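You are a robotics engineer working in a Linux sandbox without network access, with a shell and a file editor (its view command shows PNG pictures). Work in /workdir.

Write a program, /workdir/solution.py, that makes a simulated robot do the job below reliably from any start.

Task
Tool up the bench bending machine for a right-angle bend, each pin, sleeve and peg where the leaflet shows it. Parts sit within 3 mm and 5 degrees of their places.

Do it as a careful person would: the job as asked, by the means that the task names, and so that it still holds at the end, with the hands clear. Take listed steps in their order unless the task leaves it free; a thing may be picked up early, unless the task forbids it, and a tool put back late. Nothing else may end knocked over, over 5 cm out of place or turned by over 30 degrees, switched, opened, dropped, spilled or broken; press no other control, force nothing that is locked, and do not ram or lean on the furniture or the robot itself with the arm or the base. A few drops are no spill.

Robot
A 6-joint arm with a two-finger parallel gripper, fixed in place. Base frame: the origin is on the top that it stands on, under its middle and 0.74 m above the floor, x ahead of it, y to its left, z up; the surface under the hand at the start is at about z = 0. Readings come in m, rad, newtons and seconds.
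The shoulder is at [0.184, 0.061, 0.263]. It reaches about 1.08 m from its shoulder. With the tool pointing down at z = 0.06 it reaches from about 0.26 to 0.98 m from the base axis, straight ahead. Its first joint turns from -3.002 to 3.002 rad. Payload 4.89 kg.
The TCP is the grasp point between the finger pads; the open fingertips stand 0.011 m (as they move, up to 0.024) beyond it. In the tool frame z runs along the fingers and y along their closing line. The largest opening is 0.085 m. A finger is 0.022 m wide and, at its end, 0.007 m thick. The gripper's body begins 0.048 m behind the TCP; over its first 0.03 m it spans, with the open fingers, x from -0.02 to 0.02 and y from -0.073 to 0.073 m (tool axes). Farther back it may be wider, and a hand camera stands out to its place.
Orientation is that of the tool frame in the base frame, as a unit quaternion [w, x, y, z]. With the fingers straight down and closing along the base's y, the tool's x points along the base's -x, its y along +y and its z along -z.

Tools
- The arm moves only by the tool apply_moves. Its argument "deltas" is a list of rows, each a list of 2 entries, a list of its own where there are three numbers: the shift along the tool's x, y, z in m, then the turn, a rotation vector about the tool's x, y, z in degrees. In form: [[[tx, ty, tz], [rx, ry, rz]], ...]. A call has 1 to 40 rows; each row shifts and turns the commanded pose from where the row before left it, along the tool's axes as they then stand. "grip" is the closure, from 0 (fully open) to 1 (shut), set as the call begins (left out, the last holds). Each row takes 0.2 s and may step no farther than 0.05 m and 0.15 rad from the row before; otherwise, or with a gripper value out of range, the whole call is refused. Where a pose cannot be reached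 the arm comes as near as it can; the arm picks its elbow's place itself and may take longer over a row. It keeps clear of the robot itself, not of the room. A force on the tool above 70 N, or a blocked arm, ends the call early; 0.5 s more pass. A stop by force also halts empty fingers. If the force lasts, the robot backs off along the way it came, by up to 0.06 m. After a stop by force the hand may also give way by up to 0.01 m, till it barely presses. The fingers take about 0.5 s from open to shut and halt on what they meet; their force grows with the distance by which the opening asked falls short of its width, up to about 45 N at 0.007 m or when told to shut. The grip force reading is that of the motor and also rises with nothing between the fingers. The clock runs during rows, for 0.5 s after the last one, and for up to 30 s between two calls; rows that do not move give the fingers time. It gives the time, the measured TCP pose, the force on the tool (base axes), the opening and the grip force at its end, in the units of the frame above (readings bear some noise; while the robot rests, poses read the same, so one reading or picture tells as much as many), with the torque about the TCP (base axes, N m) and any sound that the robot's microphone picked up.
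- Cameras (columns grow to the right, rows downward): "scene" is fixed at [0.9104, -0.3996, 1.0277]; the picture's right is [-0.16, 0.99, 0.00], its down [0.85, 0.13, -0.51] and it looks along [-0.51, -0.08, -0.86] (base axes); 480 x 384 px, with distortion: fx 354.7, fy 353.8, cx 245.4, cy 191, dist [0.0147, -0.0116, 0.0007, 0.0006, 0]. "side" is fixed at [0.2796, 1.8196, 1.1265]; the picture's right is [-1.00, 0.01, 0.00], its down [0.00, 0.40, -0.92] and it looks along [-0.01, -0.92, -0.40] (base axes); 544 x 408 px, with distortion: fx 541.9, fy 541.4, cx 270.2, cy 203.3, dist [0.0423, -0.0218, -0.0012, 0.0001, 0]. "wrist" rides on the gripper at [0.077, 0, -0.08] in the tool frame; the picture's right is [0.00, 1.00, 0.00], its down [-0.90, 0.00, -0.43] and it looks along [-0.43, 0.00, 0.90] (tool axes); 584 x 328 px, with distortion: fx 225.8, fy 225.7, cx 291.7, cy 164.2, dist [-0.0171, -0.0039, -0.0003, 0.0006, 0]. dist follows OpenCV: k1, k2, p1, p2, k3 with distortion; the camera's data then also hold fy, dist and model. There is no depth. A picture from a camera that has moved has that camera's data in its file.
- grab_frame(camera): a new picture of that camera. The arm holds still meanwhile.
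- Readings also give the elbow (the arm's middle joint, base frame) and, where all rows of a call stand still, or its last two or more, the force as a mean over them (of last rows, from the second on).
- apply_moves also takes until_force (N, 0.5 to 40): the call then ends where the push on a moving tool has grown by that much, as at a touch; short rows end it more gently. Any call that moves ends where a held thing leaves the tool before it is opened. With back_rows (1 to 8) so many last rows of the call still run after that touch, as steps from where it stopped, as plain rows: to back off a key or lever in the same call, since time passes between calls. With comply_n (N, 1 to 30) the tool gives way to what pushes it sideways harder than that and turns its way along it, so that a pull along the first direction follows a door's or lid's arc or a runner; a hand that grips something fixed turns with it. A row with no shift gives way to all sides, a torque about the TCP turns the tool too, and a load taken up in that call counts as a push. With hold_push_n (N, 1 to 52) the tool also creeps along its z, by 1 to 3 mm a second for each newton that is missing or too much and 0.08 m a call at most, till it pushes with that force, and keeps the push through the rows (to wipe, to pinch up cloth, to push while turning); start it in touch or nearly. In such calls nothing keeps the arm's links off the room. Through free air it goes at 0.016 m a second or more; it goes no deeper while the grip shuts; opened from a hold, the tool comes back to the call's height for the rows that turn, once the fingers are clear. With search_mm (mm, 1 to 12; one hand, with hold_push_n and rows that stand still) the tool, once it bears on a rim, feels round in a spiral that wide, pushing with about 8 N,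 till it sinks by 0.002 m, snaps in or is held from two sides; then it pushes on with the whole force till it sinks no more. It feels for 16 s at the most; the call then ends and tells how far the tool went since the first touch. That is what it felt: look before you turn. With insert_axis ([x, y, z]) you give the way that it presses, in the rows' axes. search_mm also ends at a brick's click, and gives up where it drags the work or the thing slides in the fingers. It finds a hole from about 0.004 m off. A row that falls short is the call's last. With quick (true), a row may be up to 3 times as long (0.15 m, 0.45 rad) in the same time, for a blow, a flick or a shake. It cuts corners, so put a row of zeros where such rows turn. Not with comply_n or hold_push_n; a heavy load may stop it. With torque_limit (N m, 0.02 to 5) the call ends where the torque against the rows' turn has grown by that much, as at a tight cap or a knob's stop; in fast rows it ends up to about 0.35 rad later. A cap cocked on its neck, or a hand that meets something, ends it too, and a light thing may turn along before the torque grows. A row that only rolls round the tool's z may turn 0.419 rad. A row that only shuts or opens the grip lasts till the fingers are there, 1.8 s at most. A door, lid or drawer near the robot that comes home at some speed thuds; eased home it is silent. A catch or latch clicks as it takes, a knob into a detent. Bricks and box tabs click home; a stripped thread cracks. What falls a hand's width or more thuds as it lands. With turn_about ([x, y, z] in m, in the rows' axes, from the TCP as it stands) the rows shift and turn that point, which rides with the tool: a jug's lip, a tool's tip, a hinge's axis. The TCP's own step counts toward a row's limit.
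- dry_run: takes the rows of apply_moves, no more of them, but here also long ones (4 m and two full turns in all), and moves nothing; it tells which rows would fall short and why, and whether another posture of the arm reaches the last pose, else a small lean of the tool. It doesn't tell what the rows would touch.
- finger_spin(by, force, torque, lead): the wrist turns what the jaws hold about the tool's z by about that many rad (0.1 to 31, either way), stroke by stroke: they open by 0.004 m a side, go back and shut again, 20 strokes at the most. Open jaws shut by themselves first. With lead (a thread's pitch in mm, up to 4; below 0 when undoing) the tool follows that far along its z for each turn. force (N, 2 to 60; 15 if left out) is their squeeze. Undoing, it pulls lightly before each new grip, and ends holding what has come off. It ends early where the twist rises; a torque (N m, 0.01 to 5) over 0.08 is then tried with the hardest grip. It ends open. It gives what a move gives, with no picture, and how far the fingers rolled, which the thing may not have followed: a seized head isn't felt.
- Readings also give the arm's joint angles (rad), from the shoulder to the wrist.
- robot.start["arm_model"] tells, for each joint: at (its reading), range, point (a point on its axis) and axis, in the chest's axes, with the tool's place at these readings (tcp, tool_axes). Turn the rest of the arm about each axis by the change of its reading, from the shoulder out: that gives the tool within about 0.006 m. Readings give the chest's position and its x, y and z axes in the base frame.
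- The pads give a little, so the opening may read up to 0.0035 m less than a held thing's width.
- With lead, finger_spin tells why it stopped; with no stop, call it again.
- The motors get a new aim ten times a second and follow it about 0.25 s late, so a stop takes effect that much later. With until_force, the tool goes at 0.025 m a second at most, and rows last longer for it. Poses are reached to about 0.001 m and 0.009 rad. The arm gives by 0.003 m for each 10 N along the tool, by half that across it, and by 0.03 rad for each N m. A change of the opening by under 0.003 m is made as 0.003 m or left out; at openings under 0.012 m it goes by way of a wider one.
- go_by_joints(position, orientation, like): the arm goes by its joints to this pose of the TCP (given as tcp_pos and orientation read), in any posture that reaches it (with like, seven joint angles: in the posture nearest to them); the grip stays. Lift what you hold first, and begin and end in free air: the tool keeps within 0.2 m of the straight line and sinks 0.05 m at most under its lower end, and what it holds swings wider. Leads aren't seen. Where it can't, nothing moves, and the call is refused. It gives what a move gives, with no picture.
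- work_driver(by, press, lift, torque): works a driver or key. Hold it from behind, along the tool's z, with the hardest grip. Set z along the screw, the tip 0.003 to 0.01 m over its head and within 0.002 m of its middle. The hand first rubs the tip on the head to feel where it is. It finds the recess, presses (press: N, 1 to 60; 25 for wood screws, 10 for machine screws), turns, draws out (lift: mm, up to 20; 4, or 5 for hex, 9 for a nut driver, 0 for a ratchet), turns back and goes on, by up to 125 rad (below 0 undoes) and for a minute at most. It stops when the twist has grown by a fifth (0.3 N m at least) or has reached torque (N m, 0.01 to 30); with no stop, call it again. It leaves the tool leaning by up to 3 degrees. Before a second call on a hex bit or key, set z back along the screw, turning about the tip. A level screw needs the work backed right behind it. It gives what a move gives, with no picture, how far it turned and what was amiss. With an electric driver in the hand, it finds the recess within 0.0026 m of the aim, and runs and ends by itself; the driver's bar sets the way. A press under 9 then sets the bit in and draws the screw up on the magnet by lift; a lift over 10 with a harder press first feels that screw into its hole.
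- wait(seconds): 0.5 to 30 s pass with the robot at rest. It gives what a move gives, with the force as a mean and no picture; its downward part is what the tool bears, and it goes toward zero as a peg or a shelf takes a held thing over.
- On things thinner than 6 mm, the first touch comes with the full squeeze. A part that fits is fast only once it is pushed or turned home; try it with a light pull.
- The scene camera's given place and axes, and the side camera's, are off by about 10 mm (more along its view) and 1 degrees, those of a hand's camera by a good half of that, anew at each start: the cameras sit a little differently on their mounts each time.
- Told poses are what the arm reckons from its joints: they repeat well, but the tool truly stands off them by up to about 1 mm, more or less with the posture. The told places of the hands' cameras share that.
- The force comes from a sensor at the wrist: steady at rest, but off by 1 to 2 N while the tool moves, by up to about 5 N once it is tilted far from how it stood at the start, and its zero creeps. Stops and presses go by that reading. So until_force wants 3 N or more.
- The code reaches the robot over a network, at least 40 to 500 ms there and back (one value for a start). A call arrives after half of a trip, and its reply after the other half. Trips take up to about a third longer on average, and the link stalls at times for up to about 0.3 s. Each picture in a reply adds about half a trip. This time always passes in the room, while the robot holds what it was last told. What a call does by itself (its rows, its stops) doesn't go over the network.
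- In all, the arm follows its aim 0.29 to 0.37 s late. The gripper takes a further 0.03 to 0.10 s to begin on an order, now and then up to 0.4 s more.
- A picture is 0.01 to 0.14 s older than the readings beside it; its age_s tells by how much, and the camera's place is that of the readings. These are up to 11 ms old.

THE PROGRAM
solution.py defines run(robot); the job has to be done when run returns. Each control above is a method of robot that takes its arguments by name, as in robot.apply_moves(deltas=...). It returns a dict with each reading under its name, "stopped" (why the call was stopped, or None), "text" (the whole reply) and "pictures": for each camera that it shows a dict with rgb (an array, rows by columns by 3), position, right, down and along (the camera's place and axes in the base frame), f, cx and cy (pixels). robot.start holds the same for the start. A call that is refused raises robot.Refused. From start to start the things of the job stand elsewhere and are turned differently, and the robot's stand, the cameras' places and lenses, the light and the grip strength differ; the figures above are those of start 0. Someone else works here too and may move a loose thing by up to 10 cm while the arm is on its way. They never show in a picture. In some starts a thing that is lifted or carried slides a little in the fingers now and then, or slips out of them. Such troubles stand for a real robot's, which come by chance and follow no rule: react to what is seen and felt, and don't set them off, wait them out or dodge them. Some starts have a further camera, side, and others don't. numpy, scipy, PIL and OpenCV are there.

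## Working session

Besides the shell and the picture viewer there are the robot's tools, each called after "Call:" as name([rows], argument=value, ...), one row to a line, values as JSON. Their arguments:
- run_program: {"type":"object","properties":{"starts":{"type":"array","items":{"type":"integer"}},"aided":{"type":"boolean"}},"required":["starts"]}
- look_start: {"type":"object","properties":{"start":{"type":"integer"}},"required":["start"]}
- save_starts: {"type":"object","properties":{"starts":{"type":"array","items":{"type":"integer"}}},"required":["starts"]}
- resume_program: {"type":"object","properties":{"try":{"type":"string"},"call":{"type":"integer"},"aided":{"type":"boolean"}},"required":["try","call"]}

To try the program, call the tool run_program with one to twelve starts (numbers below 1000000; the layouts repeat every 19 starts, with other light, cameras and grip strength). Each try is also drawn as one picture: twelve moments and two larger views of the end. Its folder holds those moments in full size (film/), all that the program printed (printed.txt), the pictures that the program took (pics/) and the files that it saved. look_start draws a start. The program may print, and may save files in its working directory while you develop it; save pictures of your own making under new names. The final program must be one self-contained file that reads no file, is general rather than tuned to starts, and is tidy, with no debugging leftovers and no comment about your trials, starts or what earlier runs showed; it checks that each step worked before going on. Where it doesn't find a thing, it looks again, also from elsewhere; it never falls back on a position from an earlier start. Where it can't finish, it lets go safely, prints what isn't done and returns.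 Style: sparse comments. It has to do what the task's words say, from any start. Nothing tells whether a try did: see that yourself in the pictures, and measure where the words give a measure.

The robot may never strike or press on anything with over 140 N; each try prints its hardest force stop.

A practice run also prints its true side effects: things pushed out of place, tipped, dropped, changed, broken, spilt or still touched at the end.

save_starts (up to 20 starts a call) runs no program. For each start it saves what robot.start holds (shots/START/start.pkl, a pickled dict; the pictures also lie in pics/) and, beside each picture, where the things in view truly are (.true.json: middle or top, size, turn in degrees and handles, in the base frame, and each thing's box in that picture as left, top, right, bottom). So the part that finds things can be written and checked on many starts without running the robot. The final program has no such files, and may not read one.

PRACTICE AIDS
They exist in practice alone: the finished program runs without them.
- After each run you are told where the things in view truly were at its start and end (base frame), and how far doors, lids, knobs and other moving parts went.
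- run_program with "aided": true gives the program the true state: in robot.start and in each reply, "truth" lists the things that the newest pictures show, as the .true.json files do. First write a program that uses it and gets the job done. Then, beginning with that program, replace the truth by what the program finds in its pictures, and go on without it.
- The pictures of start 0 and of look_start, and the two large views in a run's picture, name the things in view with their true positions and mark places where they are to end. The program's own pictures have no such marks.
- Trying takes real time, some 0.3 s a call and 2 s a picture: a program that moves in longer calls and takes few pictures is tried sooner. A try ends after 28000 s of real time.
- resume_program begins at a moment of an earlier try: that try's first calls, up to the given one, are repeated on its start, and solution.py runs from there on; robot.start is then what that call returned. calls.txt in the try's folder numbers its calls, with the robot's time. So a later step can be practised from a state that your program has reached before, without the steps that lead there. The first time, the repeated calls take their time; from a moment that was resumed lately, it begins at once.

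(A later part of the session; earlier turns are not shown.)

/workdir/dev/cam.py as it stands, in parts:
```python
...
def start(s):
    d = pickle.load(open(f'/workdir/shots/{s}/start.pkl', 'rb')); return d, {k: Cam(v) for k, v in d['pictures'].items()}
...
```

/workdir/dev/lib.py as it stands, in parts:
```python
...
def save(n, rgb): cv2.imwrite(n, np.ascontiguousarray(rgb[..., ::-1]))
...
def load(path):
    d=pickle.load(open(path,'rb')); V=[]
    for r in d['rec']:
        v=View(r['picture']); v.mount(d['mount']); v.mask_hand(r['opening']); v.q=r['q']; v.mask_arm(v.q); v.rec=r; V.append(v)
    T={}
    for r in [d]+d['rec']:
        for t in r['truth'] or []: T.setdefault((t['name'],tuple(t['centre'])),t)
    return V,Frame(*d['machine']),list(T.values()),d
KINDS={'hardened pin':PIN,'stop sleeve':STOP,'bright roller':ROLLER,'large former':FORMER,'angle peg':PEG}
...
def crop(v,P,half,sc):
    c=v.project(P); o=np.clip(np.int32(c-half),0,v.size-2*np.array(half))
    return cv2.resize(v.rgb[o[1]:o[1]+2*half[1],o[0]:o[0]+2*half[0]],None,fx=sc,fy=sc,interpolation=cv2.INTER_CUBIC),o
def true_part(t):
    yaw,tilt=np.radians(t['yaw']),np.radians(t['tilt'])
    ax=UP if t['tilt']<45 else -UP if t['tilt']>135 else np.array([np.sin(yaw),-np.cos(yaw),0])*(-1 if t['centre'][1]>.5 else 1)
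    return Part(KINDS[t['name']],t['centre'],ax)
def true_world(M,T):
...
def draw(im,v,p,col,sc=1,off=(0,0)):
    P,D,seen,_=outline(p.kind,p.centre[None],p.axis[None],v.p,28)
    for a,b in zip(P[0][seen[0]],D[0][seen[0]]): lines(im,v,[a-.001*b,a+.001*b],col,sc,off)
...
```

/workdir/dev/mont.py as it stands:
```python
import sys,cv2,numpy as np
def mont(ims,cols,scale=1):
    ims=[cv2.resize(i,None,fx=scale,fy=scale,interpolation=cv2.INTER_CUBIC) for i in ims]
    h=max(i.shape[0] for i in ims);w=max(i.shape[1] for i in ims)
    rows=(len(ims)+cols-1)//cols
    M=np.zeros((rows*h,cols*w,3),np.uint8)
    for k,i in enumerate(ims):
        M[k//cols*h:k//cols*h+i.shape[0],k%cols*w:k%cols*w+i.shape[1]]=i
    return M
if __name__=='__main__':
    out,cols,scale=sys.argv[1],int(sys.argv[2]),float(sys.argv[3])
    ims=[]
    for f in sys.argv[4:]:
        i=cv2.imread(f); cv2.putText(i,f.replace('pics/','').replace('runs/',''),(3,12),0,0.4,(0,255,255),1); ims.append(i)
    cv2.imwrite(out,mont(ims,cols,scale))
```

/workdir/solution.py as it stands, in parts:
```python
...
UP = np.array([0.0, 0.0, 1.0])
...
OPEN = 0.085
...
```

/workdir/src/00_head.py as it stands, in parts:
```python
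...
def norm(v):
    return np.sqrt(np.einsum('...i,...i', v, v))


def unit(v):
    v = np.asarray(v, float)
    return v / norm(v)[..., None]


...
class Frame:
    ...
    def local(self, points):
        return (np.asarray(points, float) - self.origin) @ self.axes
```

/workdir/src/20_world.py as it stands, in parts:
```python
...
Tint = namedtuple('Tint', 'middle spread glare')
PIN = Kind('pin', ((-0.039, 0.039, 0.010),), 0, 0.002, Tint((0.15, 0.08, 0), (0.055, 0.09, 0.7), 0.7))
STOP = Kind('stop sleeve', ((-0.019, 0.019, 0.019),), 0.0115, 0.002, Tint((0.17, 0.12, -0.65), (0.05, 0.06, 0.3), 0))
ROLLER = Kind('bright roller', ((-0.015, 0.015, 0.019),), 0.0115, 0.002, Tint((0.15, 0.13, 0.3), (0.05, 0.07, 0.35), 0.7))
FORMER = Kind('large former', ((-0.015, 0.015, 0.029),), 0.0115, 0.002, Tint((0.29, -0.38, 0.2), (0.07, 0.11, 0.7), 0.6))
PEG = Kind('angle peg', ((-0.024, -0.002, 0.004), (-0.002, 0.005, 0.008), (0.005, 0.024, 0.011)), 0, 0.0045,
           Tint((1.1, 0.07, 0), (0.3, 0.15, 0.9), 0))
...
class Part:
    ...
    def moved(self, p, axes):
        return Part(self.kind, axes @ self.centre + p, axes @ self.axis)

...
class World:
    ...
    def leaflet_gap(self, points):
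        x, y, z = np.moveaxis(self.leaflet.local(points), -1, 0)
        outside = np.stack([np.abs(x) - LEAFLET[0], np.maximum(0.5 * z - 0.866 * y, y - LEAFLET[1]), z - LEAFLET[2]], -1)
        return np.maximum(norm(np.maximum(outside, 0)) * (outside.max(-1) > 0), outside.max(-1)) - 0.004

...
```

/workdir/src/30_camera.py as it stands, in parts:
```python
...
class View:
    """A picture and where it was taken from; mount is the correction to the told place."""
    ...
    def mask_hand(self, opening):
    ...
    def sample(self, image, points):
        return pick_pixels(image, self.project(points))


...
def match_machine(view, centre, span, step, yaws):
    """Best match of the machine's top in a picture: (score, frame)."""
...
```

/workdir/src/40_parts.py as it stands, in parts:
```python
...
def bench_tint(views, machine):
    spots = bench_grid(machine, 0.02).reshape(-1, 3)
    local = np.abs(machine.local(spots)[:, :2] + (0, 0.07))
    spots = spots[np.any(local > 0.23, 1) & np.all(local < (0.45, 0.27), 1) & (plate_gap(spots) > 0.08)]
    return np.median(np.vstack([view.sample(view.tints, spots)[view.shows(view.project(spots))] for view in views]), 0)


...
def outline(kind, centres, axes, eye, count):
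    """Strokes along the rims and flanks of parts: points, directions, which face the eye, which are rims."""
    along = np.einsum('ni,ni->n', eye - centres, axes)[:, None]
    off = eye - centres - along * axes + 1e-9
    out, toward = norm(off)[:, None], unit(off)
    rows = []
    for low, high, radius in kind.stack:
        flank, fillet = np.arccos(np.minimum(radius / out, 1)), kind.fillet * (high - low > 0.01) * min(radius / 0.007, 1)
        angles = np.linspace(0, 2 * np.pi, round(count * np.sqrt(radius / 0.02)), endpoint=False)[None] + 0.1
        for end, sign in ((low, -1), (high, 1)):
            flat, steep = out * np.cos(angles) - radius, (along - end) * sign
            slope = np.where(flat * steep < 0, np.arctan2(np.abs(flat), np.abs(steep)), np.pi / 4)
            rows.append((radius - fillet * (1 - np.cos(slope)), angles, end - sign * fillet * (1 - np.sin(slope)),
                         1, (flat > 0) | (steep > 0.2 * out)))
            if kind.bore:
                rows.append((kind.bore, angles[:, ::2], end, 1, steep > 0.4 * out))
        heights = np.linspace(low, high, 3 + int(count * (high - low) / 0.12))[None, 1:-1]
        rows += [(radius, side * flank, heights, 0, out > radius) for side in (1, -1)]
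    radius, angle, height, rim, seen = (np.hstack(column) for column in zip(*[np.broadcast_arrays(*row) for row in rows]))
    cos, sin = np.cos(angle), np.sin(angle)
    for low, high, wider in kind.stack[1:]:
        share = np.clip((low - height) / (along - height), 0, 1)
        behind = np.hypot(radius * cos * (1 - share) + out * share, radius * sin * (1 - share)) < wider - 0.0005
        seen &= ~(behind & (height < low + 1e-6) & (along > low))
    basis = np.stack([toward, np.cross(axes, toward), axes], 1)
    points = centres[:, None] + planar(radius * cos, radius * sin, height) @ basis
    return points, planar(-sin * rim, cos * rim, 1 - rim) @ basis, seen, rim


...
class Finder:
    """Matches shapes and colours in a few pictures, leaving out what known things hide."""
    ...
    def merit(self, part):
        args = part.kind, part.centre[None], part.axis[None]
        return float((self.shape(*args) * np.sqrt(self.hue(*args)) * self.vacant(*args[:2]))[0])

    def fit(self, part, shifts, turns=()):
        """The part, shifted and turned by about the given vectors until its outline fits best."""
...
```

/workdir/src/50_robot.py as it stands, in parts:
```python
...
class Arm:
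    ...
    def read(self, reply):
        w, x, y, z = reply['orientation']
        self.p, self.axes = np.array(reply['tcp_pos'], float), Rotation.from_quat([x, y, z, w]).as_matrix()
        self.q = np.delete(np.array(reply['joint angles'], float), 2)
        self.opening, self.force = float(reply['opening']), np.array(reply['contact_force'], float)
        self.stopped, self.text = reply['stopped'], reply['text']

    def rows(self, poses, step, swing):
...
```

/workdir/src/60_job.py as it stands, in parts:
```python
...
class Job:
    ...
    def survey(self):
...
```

```bash
cd /workdir && sed -i 's/outside.max(-1)) - 0.004/outside.max(-1)) - 0.009/' src/20_world.py && cat > tmp/a13.py <<'E'
exec(open('dev/lib.py').read())
rng=np.random.default_rng(1); KN={k.name:k for k in KINDS.values()}
for s in sys.argv[1:]:
    V,M,T,d=load(f'runs/015_start{s}/survey.pkl'); b=bench_tint(V[:10],M); w=true_world(M,T); w.parts=[]
    for i,v in enumerate(V):
        r=v.rec
        if r['tag'] not in('entry','held','lifted','placed'): continue
        ts=[t for t in r['truth'] if t['name'] in KINDS]
        if r['held']:
            k=KN[r['held'][0]]; h=Part(k,*r['held'][1:]).moved(r['p'],r['axes']); t=min([t for t in ts if KINDS[t['name']] is k],key=lambda t:norm(t['centre']-h.centre))
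            w.parts=[true_part(u) for u in ts if u is not t]; F=Finder([v],w,b); A=r['axes']
            p=F.fit(h,[.002*A[:,0],.0005*A[:,1],.002*A[:,2]],[.03*A[:,1]])
            print(' ',r['tag'][0],k.name[-4:],'%.2f'%F.merit(p),(A.T@(p.centre-t['centre'])*1000).round(1),'pred',(A.T@(h.centre-t['centre'])*1000).round(1)[::2],'tilt %.1f/%d'%(np.degrees(np.arccos(p.axis[2])),t['tilt']),end=';')
        else:
            nb=V[i+1 if r['tag']=='entry' else i-1].rec if i+1<len(V) or r['tag']!='entry' else None
            if not nb or not nb['held']: continue
            k=KN[nb['held'][0]]; t=min([t for t in ts if KINDS[t['name']] is k],key=lambda t:norm(t['centre']-r['p'])); tp=true_part(t)
            if k is PEG and abs(tp.axis[2])<.5 and v.sample(v.rgb,tp.centre+.015*tp.axis)[1]>v.sample(v.rgb,tp.centre-.015*tp.axis)[1]: tp.axis=-tp.axis
            w.parts=[true_part(u) for u in ts if u is not t]; F=Finder([v],w,b)
            st=Part(k,tp.centre+rng.normal(0,.0015,3)*[1,1,0],tp.axis)
            p=F.fit(st,.002*np.eye(3)[:2],[.06*UP]*int(abs(tp.axis[2])<.5)) if r['tag']=='entry' else F.fit(st,np.diag([.001,.001,.003]))
            print('\n'+s if r['tag']=='entry' else ' ',r['tag'][0],k.name[-4:],'%.2f'%F.merit(p),((p.centre-tp.centre)*1000).round(1),end=';')
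E
export OMP_NUM_THREADS=1 OPENBLAS_NUM_THREADS=1; (python3 tmp/a13.py 11 18 4 > tmp/o1 2>&1 &  python3 tmp/a13.py 5 12 10 > tmp/o2 2>&1; wait); cat tmp/o1 tmp/o2 | sed 's/  */ /g'
```

```text
11 e pin 0.30 [-0.3 1.4 0. ]; l pin 0.24 [-2.3 -0.1 4. ] pred [-0.3 0.6] tilt 1.0/0; h pin 0.18 [0.4 0.2 1. ] pred [-0. -2.2] tilt 0.2/1; p pin 0.28 [-0.2 0.6 -1.5];
11 e pin 0.26 [-0.4 1.2 0. ]; l pin 0.21 [0.4 0.1 1.4] pred [ 0.2 -0.2] tilt 0.6/0; h pin 0.21 [-1.9 0.3 3. ] pred [-0.5 -0.7] tilt 1.0/1; p pin 0.26 [-0.1 0.2 -3.5];
11 e pin 0.25 [0.2 0.3 0. ]; l pin 0.17 [-0.1 -0.6 0.4] pred [ 0. -0.1] tilt 1.6/0; h pin 0.22 [-0.4 -0.1 1.9] pred [0.2 0.2] tilt 0.7/0; p pin 0.27 [ 0.3 -0.4 -2.1];
11 e eeve 0.52 [-0.8 0.6 0. ]; l eeve 0.39 [-0.1 0.4 -0.2] pred [-1.1 -0.2] tilt 1.2/0; h eeve 0.20 [-0. 0.6 1.6] pred [-0.1 -0.6] tilt 1.8/0; p eeve 0.23 [-1.3 0.6 -2.7];
11 e ller 0.40 [-0.1 1. 0. ]; l ller 0.32 [ 0.1 -0.5 0.8] pred [-0.5 0.6] tilt 1.9/0; h ller 0.21 [-0.1 -0.2 0.4] pred [-0.6 -0.2] tilt 1.5/0; p ller 0.35 [-0.5 0.7 -0.7];
11 e rmer 0.45 [0.2 0.1 0. ]; l rmer 0.35 [ 0.4 -0.1 -0.6] pred [ 0.2 -0.5] tilt 0.5/0; h rmer 0.35 [-0.4 -0.3 0.9] pred [ 1.1 -3. ] tilt 1.1/1; p rmer 0.39 [ 0.4 0.3 -2.3];
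11 e peg 0.37 [-0.3 -0. 0. ]; l peg 0.23 [-0.1 0.4 1.1] pred [0.4 0.5] tilt 1.1/3; h peg 0.20 [-1.7 -0. 1.8] pred [-0.3 0.3] tilt 0.8/3; p peg 0.48 [-0.7 0.3 -1.3];
18 e pin 0.33 [-1.1 1.2 0. ]; l pin 0.22 [-4.7 -0.4 4.8] pred [-0.7 -0.1] tilt 3.4/0; h pin 0.21 [-1.3 -0.1 0.6] pred [-0.4 0.2] tilt 1.8/0; p pin 0.32 [-0.9 -0.2 -2. ];
18 e pin 0.27 [-0.8 0.5 0. ]; l pin 0.18 [-3.3 0.1 3.3] pred [ 0.3 -0.3] tilt 3.0/0; h pin 0.20 [-2.6 -0.2 2.3] pred [0. 0.] tilt 2.2/0; p pin 0.25 [-0.6 -0.1 -1.3];
18 e pin 0.28 [0.9 0. 0. ]; l pin 0.32 [-2.6 0. 2.8] pred [-0.3 0.5] tilt 0.1/0; h pin 0.22 [-1.5 -0.2 1.6] pred [-0.1 -0.2] tilt 0.3/0; p pin 0.26 [-0.5 -0.9 -1.9];
18 e eeve 0.45 [-0.1 -0.2 0. ]; l eeve 0.24 [ 0.1 -0.9 0.3] pred [0.7 0.2] tilt 1.1/0; h eeve 0.38 [ 0.8 -0.2 -0.2] pred [1.2 0.5] tilt 1.1/0; p eeve 0.38 [ 0.3 -0.3 -2.9];
18 e ller 0.45 [-0.1 -0.3 0. ]; l ller 0.35 [-0.3 -0.1 1.9] pred [0.2 0.1] tilt 2.2/0; h ller 0.35 [ 0.5 -0.2 0.5] pred [-0.1 -0.1] tilt 1.5/0; p ller 0.43 [-0.5 -0. -3. ];
18 e rmer 0.47 [-0.3 -1.2 0. ]; l rmer 0.26 [-0.6 0.6 0.2] pred [-0.4 0.6] tilt 1.5/0; h rmer 0.24 [0. 0.1 0.5] pred [0.1 1.2] tilt 1.2/0; p rmer 0.34 [-0.1 -0.9 -1.1];
18 e peg 0.23 [-0.5 -1. 0. ]; l peg 0.17 [ 0.3 0.2 -0.3] pred [-0.4 -0. ] tilt 89.0/90; h peg 0.14 [-0.2 -0.3 0.1] pred [-0.1 -0.2] tilt 88.3/90; p peg 0.19 [-0.7 -1.1 -1.8];
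18 e peg 0.33 [-0.9 -0.4 0. ]; l peg 0.37 [-0.5 0.1 -0. ] pred [-0.8 -0.9] tilt 91.0/90; h peg 0.36 [-1. -0.1 0.9] pred [-0.7 -0.6] tilt 1.6/1; p peg 0.36 [-1. 0.3 -0.9];
4 e pin 0.34 [-0.7 0.8 0. ]; l pin 0.24 [-1.6 0.1 2.5] pred [-0.3 -0.3] tilt 0.3/0; h pin 0.20 [-0.8 -0.2 2.2] pred [-0.2 0. ] tilt 0.2/0; p pin 0.23 [ 0.1 0.5 -1.2];
4 e pin 0.30 [-0.3 0.6 0. ]; l pin 0.25 [-0.6 0.6 1.2] pred [ 0.1 -0.5] tilt 0.4/0; h pin 0.19 [-1.1 -0.1 1.8] pred [-0.6 -0.1] tilt 0.3/0; p pin 0.24 [ 1.2 -1. -4.2];
4 e pin 0.35 [0.7 0.5 0. ]; l pin 0.27 [-0.8 -0.3 1.6] pred [0. 0.1] tilt 0.0/0; h pin 0.16 [-0.3 0.2 0.8] pred [ 0.7 -0.3] tilt 0.1/0; p pin 0.27 [ 0.2 -1.4 -0.1];
4 e eeve 0.37 [ 0.1 -1. 0. ]; l eeve 0.14 [-0.4 0.1 -0. ] pred [ 0.3 -0. ] tilt 1.3/1; h eeve 0.22 [-0.8 -0.1 1.1] pred [0.2 0.4] tilt 1.2/1; p eeve 0.26 [ 0.6 0.2 -2.5];
4 e ller 0.41 [0.2 0.4 0. ]; l ller 0.18 [ 0.4 -0.3 -0.3] pred [-0. 0.5] tilt 0.2/0; h ller 0.33 [ 0.7 0.7 -0.3] pred [0.1 0.9] tilt 1.8/0; p ller 0.28 [-0.7 -0.4 -0.5];
4 e rmer 0.41 [-0.5 -0.4 0. ]; l rmer 0.33 [ 0.8 -0.6 -1.5] pred [ 0.4 -0.4] tilt 0.5/0; h rmer 0.32 [1. 0.1 0.2] pred [ 0.1 -0.1] tilt 0.1/0; p rmer 0.41 [0.5 0.9 1.1];
4 e peg 0.26 [0.4 0.1 0. ]; l peg 0.23 [ 0.3 -0.2 -0.5] pred [0.1 0.4] tilt 179.3/180; h peg 0.14 [-0.6 0.6 -0.2] pred [-0.9 -0.7] tilt 90.3/89; p peg 0.24 [ 0.3 -0.1 0.1];
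4 e peg 0.26 [ 0.4 -0.7 0. ]; l peg 0.31 [ 0.2 0.4 -1.1] pred [-0.3 -1. ] tilt 92.1/90;
5 e pin 0.27 [-0.2 0.8 0. ]; l pin 0.15 [-4.1 0. 3.1] pred [-0.6 -0. ] tilt 1.2/0; h pin 0.15 [-1.7 -0.9 1. ] pred [ 0.4 -0.2] tilt 1.6/1; p pin 0.24 [-1.6 1.7 -3.6];
5 e pin 0.29 [-1.2 1.4 0. ]; l pin 0.21 [-2.1 0.8 4.1] pred [1. 0.5] tilt 1.7/0; h pin 0.12 [ 0.2 -0.3 -1.2] pred [ 1.5 -0.2] tilt 1.6/0; p pin 0.15 [-0.6 0.7 -2.4];
5 e pin 0.32 [-1.2 1.3 0. ]; l pin 0.19 [-2.6 0.1 1.5] pred [-0.9 -0.2] tilt 2.1/0; h pin 0.15 [-0.2 -0.2 -0.2] pred [-0.2 -0.8] tilt 2.3/0; p pin 0.12 [-0.6 0.1 -3.4];
5 e eeve 0.38 [-1.1 1. 0. ]; l eeve 0.19 [ 1. -0. -0.1] pred [-0. -0.1] tilt 0.6/0; h eeve 0.21 [-0.7 1.6 0.3] pred [-0.9 0.4] tilt 0.3/0; p eeve 0.23 [-0.1 1.7 -3.7];
5 e ller 0.48 [0.5 1. 0. ]; l ller 0.22 [ 2.2 -0. -2. ] pred [-0.5 0.1] tilt 1.9/0; h ller 0.24 [ 1.2 0.4 -1.4] pred [-0.6 -0.2] tilt 1.0/1; p ller 0.34 [0.1 0.9 2.3];
5 e rmer 0.50 [0.1 0.8 0. ]; l rmer 0.46 [ 1.4 0.5 -1.3] pred [0.6 0.7] tilt 1.4/0; h rmer 0.33 [ 0.8 1.3 -1.7] pred [ 0.2 -0.2] tilt 0.8/0; p rmer 0.37 [0.7 1.3 0.1];
5 e peg 0.45 [0.2 1.4 0. ]; l peg 0.25 [-0. 0. 1.1] pred [-0.1 0.1] tilt 0.3/0; h peg 0.31 [ 0.4 0.2 -0.1] pred [-0.1 0.1] tilt 1.3/0; p peg 0.47 [-0.7 -0.3 -2.8];
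12 e pin 0.15 [-1.9 -0.8 0. ]; l pin 0.20 [-1.2 -0.5 2.9] pred [ 0. -1.1] tilt 0.5/0; h pin 0.15 [ 0.5 -0.8 0.3] pred [-0.5 -1.4] tilt 0.8/0; p pin 0.17 [ 0.1 -0.6 -3. ];
12 e pin 0.16 [-1.5 -0.4 0. ]; l pin 0.15 [0.9 0.7 0.7] pred [-0.5 -0.1] tilt 0.5/0; h pin 0.15 [ 0.9 0.3 -2.7] pred [-0.3 -0.1] tilt 1.0/1; p pin 0.17 [-0.6 0.6 -2.3];
12 e pin 0.25 [ 0.3 -1.7 0. ]; l pin 0.20 [-0.3 1. 0.4] pred [-0.1 -0.3] tilt 1.0/0; h pin 0.15 [-0.2 0.6 0.4] pred [ 0.3 -0.3] tilt 0.4/0; p pin 0.18 [-0.5 -1.6 0.4];
12 e peg 0.28 [-0.6 -0.6 0. ]; l peg 0.30 [-0.4 1.2 1.4] pred [-0.2 -0. ] tilt 89.6/90; h peg 0.27 [ 1.2 -0.5 -0.2] pred [ 4.2 -0.5] tilt 90.2/90; p peg 0.35 [-1. 0.4 1. ];
12 e peg 0.30 [-1.4 0.9 0. ]; l peg 0.33 [-2.5 -0.6 3.4] pred [0. 0.2] tilt 91.8/90; h peg 0.23 [-2.7 -0.8 2.4] pred [-1.3 -0.3] tilt 0.3/0; p peg 0.25 [-0.9 -0.5 -5.9];
10 e pin 0.32 [-0.7 -0.2 0. ]; l pin 0.24 [-3.3 0.3 1.7] pred [-0.6 -0.1] tilt 2.4/0; h pin 0.22 [-1.8 -0.2 1.8] pred [-0.1 -0.1] tilt 0.6/0; p pin 0.29 [ 1. -0.3 -2.4];
10 e pin 0.34 [-0. 0.3 0. ]; l pin 0.25 [-2.4 0.4 2.9] pred [0.3 0.1] tilt 1.2/0; h pin 0.21 [-2.2 0.4 1.2] pred [ 0.3 -0.4] tilt 2.6/0; p pin 0.21 [ 0.1 -0.9 -0.1];
10 e pin 0.29 [-0.6 1.1 0. ]; l pin 0.40 [-0.6 -0.3 -0.5] pred [-0.3 0.3] tilt 88.7/90;
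```

```bash
cd /workdir && cat > tmp/a14.py <<'E'
exec(open('dev/lib.py').read())
ims=[]
for s,tag,n in ((18,'lifted',0),(18,'held',1),(10,'lifted',2),(18,'placed',3),(11,'placed',5),(18,'held',4)):
    V,M,T,d=load(f'runs/015_start{s}/survey.pkl')
    v=[v for v in V if v.rec['tag']==tag][n]; r=v.rec
    ts=[t for t in r['truth'] if t['name'] in KINDS]; t=min(ts,key=lambda t:norm(t['centre']-r['p'])+(t['name']=='hardened pin')*.02*(tag=='placed')); p=true_part(t)
    if r['held']: p=Part(p.kind,*r['held'][1:]).moved(r['p'],r['axes'])
    im,o=crop(v,p.centre,(45,85),5); im=np.uint8((im/255.)**.65*255); draw(im,v,p,(255,0,255),5,o); ims.append(im)
save('tmp/m.png',mont(ims,6,.65))
E
python3 tmp/a14.py
```

```text
(no output)
```

View /workdir/tmp/m.png

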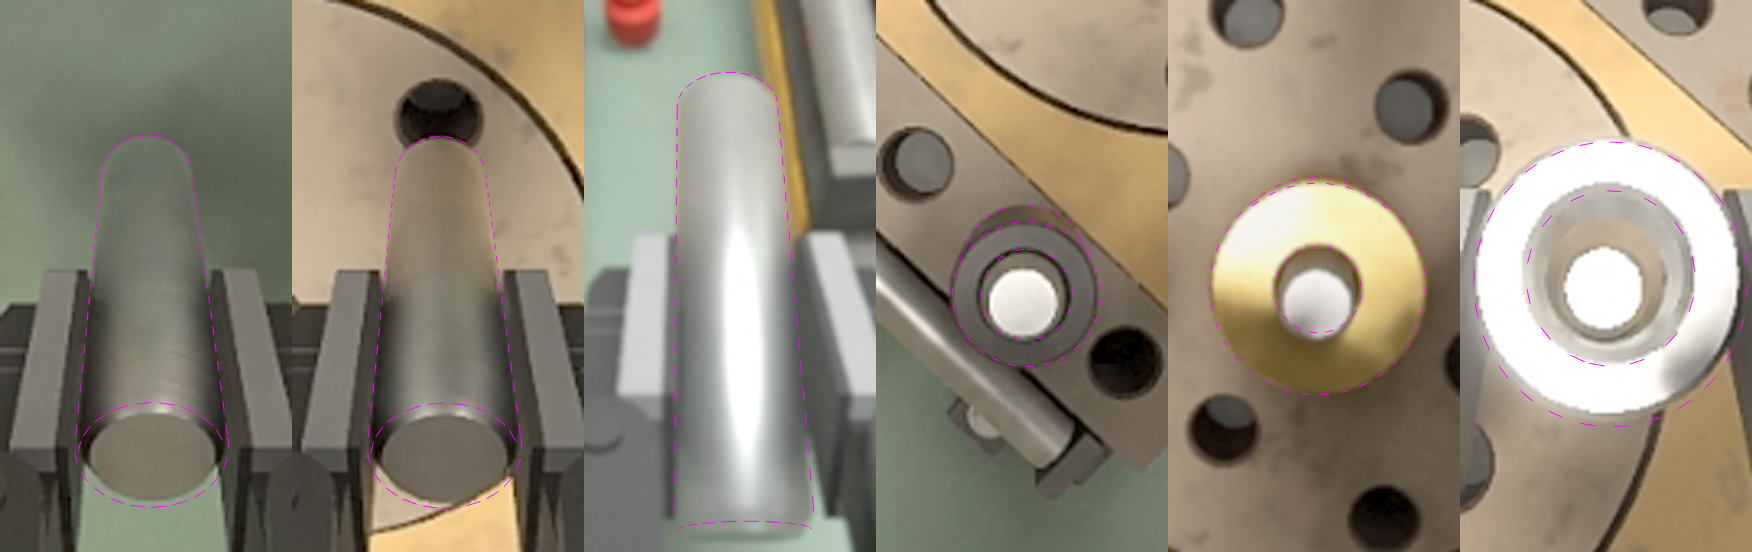

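```bash
cd /workdir && python3 - <<'E'
p='src/40_parts.py'; s=open(p).read()
old=s[s.index("            slope = np.where(flat * steep < 0"):s.index("            if kind.bore:\n                rows.append((kind.bore")]
new='''            slope = np.where(flat * steep < 0, np.arctan2(np.abs(flat), np.abs(steep)), np.pi / 4)
            if kind is not PEG and kind.name != 'angle peg':
                slope = np.pi / 2 * ((steep > 0) | (slope > np.pi / 4))
            rows.append((radius - fillet * (1 - np.cos(slope)), angles, end - sign * fillet * (1 - np.sin(slope)),
                         1, (flat > 0) | (steep > 0.2 * out)))
'''
s=s.replace(old,new); open(p,'w').write(s)
E
cat > tmp/a15.py <<'E'
exec(open('dev/lib.py').read())
from collections import defaultdict
KN={k.name:k for k in KINDS.values()}; R=defaultdict(list)
want=sys.argv[1:]
for s in (4,10,12,5,16,11,18,14):
    V,M,T,d=load(f'runs/015_start{s}/survey.pkl'); b=bench_tint(V[:10],M); w=true_world(M,T); w.parts=[]
    for i,v in enumerate(V):
        r=v.rec
        if r['tag'] not in('held','lifted') or r['held'][0][-3:] not in want: continue
        ts=[t for t in r['truth'] if t['name'] in KINDS]
        k=KN[r['held'][0]]; h=Part(k,*r['held'][1:]).moved(r['p'],r['axes']); t=min([t for t in ts if KINDS[t['name']] is k],key=lambda t:norm(t['centre']-h.centre))
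        if norm(h.centre-t['centre'])>.006: continue
        F=Finder([v],w,b); A=r['axes']; ray=unit(h.centre-v.p); perp=np.cross(A[:,1],ray)
        for c in ((.0005,.001,.0013,.0016) if k is not PEG else (.003,.004,.005,.006)):
            p=F.fit(Part(k._replace(fillet=c),h.centre,h.axis),[.002*A[:,0],.0005*A[:,1],.002*A[:,2]])
            e=(p.centre-t['centre'])*1000; R[k.name,c].append([e@ray,e@perp,F.merit(p)])
for k,r in sorted(R.items()): print(k,len(r),'mean',np.mean(r,0).round(2),'sd',np.std(r,0).round(2))
E
export OMP_NUM_THREADS=1 OPENBLAS_NUM_THREADS=1; (python3 tmp/a15.py pin peg > tmp/o1 2>&1 &  python3 tmp/a15.py eve ler mer > tmp/o2 2>&1; wait); cat tmp/o1 tmp/o2
```

```text
('angle peg', 0.003) 15 mean [1.08 0.03 0.23] sd [2.24 0.52 0.06]
('angle peg', 0.004) 15 mean [ 0.49 -0.01  0.24] sd [1.68 0.6  0.06]
('angle peg', 0.005) 15 mean [0.06 0.07 0.25] sd [1.32 0.45 0.07]
('angle peg', 0.006) 15 mean [-1.21  0.07  0.24] sd [1.16 0.44 0.07]
('pin', 0.0005) 47 mean [ 2.35 -0.28  0.19] sd [2.49 0.83 0.05]
('pin', 0.001) 47 mean [ 1.98 -0.12  0.2 ] sd [1.51 0.63 0.05]
('pin', 0.0013) 47 mean [ 2.08 -0.11  0.21] sd [1.21 0.59 0.05]
('pin', 0.0016) 47 mean [ 1.77 -0.34  0.23] sd [1.27 0.52 0.05]
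('bright roller', 0.0005) 10 mean [1.57 0.31 0.24] sd [1.13 0.56 0.07]
('bright roller', 0.001) 10 mean [-0.36  0.26  0.28] sd [1.3  0.44 0.08]
('bright roller', 0.0013) 10 mean [-0.72  0.43  0.29] sd [1.29 0.4  0.1 ]
('bright roller', 0.0016) 10 mean [-2.09  0.37  0.3 ] sd [1.33 0.33 0.1 ]
('large former', 0.0005) 8 mean [0.5  0.11 0.31] sd [1.48 0.54 0.06]
('large former', 0.001) 8 mean [-0.82  0.2   0.33] sd [1.59 0.39 0.05]
('large former', 0.0013) 8 mean [-1.3   0.25  0.33] sd [1.55 0.29 0.06]
('large former', 0.0016) 8 mean [-2.13  0.2   0.33] sd [1.66 0.32 0.06]
('stop sleeve', 0.0005) 10 mean [2.05 0.06 0.26] sd [1.09 0.38 0.1 ]
('stop sleeve', 0.001) 10 mean [-0.24  0.02  0.28] sd [0.77 0.44 0.1 ]
('stop sleeve', 0.0013) 10 mean [-0.88  0.05  0.28] sd [0.78 0.37 0.11]
('stop sleeve', 0.0016) 10 mean [-1.76  0.09  0.28] sd [0.78 0.41 0.11]
```

```bash
cd /workdir && sed -e 's/for c in ((.0005.*/for c in ((.002,.01,.039),(.0025,.01,.039),(.0016,.0098,.039),(.002,.0098,.039),(.0016,.01,.0385)):/' -e 's/k._replace(fillet=c)/k._replace(fillet=c[0],stack=((-c[2],c[2],c[1]),))/' tmp/a15.py > tmp/a16.py && python3 tmp/a16.py pin
```

```text
('pin', (0.0016, 0.0098, 0.039)) 47 mean [ 0.97 -0.23  0.24] sd [0.88 0.47 0.05]
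('pin', (0.0016, 0.01, 0.0385)) 47 mean [ 0.97 -0.49  0.22] sd [1.39 0.57 0.05]
('pin', (0.002, 0.0098, 0.039)) 47 mean [-0.1  -0.07  0.27] sd [0.84 0.44 0.05]
('pin', (0.002, 0.01, 0.039)) 47 mean [ 0.85 -0.24  0.26] sd [0.86 0.49 0.05]
('pin', (0.0025, 0.01, 0.039)) 47 mean [-0.3  -0.04  0.25] sd [0.79 0.43 0.06]
```

```bash
cd /workdir && python3 - <<'E'
p='src/40_parts.py'; s=open(p).read()
s=s.replace("if kind is not PEG and kind.name != 'angle peg':","if kind is not PEG:")
open(p,'w').write(s)
p='src/20_world.py'; s=open(p).read()
s=s.replace("((-0.039, 0.039, 0.010),), 0, 0.002,","((-0.039, 0.039, 0.0098),), 0, 0.002,").replace("0.0115, 0.002, Tint","0.0115, 0.001, Tint").replace(", 0, 0.0045,",", 0, 0.005,")
open(p,'w').write(s)
E
ls shots | tr '\n' ' '; cat > tmp/a17.py <<'E'
exec(open('dev/lib.py').read())
for s in map(int,sys.argv[1:]):
    st=pickle.load(open(f'shots/{s}/start.pkl','rb')); _,M,_,_=load(f'tmp/sv{s%19}.pkl'); out=''
    for n,pic in st['pictures'].items():
        v=View(pic)
        if n=='wrist': v.mask_hand(OPEN)
        sc,f=match_machine(v,(0.1,0),1.1,0.004,np.radians(np.arange(0,360,3)))
        out+=' %s %.2f %3d/%3d'%(n,sc,norm(f.origin-M.origin)*1000,abs(np.degrees((f.yaw-M.yaw+np.pi)%(2*np.pi)-np.pi)))
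    print(s,M.local(st['tcp_pos']).round(2),out,flush=True)
E
export OMP_NUM_THREADS=1 OPENBLAS_NUM_THREADS=1; (python3 tmp/a17.py $(seq 19 28) > tmp/o1 2>&1 &  python3 tmp/a17.py $(seq 29 37) > tmp/o2 2>&1; wait); cat tmp/o1 tmp/o2
```

```text
0 1 10 11 12 13 14 15 16 17 18 19 2 20 21 22 23 24 25 26 27 28 29 3 30 31 32 33 34 35 36 37 4 5 6 7 8 9 19 [0.02 0.19 0.32]  scene 0.44   6/  0 wrist 0.71   2/  0 side 0.73  31/  0
20 [ 0.06 -0.32  0.34]  scene 0.82   4/  0 wrist 0.39   7/  0 side 0.35 789/ 59
21 [ 0.11 -0.13  0.3 ]  scene 0.70  12/  0 wrist 0.81   3/  0 side 0.75  35/  0
22 [0.09 0.12 0.33]  scene 0.91   1/  0 wrist 0.76   7/  2 side 0.45  24/ 89
23 [-0.02 -0.06  0.29]  scene 0.79  18/  2 wrist 0.67   2/  0 side 0.53  29/  0
24 [ 0.07 -0.25  0.29]  scene 0.80  24/  0 wrist 0.51  12/  0 side 0.42  18/  0
25 [-0.18 -0.34  0.33]  scene 0.84  11/  0 wrist 0.30 832/113 side 0.67  12/  0
26 [ 0.21 -0.78  0.35]  scene 0.81  31/  1 wrist 0.34 897/178 side 0.74   6/  1
27 [-0.07 -0.31  0.27]  scene 0.56  10/  0 wrist 0.29 686/128 side 0.50   4/  0
28 [-0.06 -0.59  0.28]  scene 0.71  51/  0 wrist 0.35 973/116 side 0.58  11/  0
29 [0.16 0.29 0.33]  scene 0.59  13/  1 wrist 0.70  10/  1 side 0.41  49/  1
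30 [-0.02 -0.35  0.3 ]  scene 0.85  29/  0 wrist 0.30 759/113 side 0.37  29/  0
31 [ 0.01 -0.06  0.27]  scene 0.72  23/  1 wrist 0.79   5/  1 side 0.65  25/  1
32 [-0.07 -0.1   0.28]  scene 0.60  22/  2 wrist 0.57   6/  0 side 0.40   4/  0
33 [-0.16 -0.21  0.28]  scene 0.47  21/  0 wrist 0.32 541/ 93 side 0.43  13/ 90
34 [0.01 0.13 0.34]  scene 0.80  12/  0 wrist 0.81   1/  0 side 0.30 1047/171
35 [-0.19 -0.21  0.34]  scene 0.86  14/  0 wrist 0.31 573/ 90 side 0.54  11/  0
36 [-0.13 -0.15  0.37]  scene 0.52  10/  0 wrist 0.42   9/  2 side 0.80  13/  0
37 [-0.04 -0.03  0.3 ]  scene 0.86   5/  1 wrist 0.74   8/  1 side 0.43  12/  1
```

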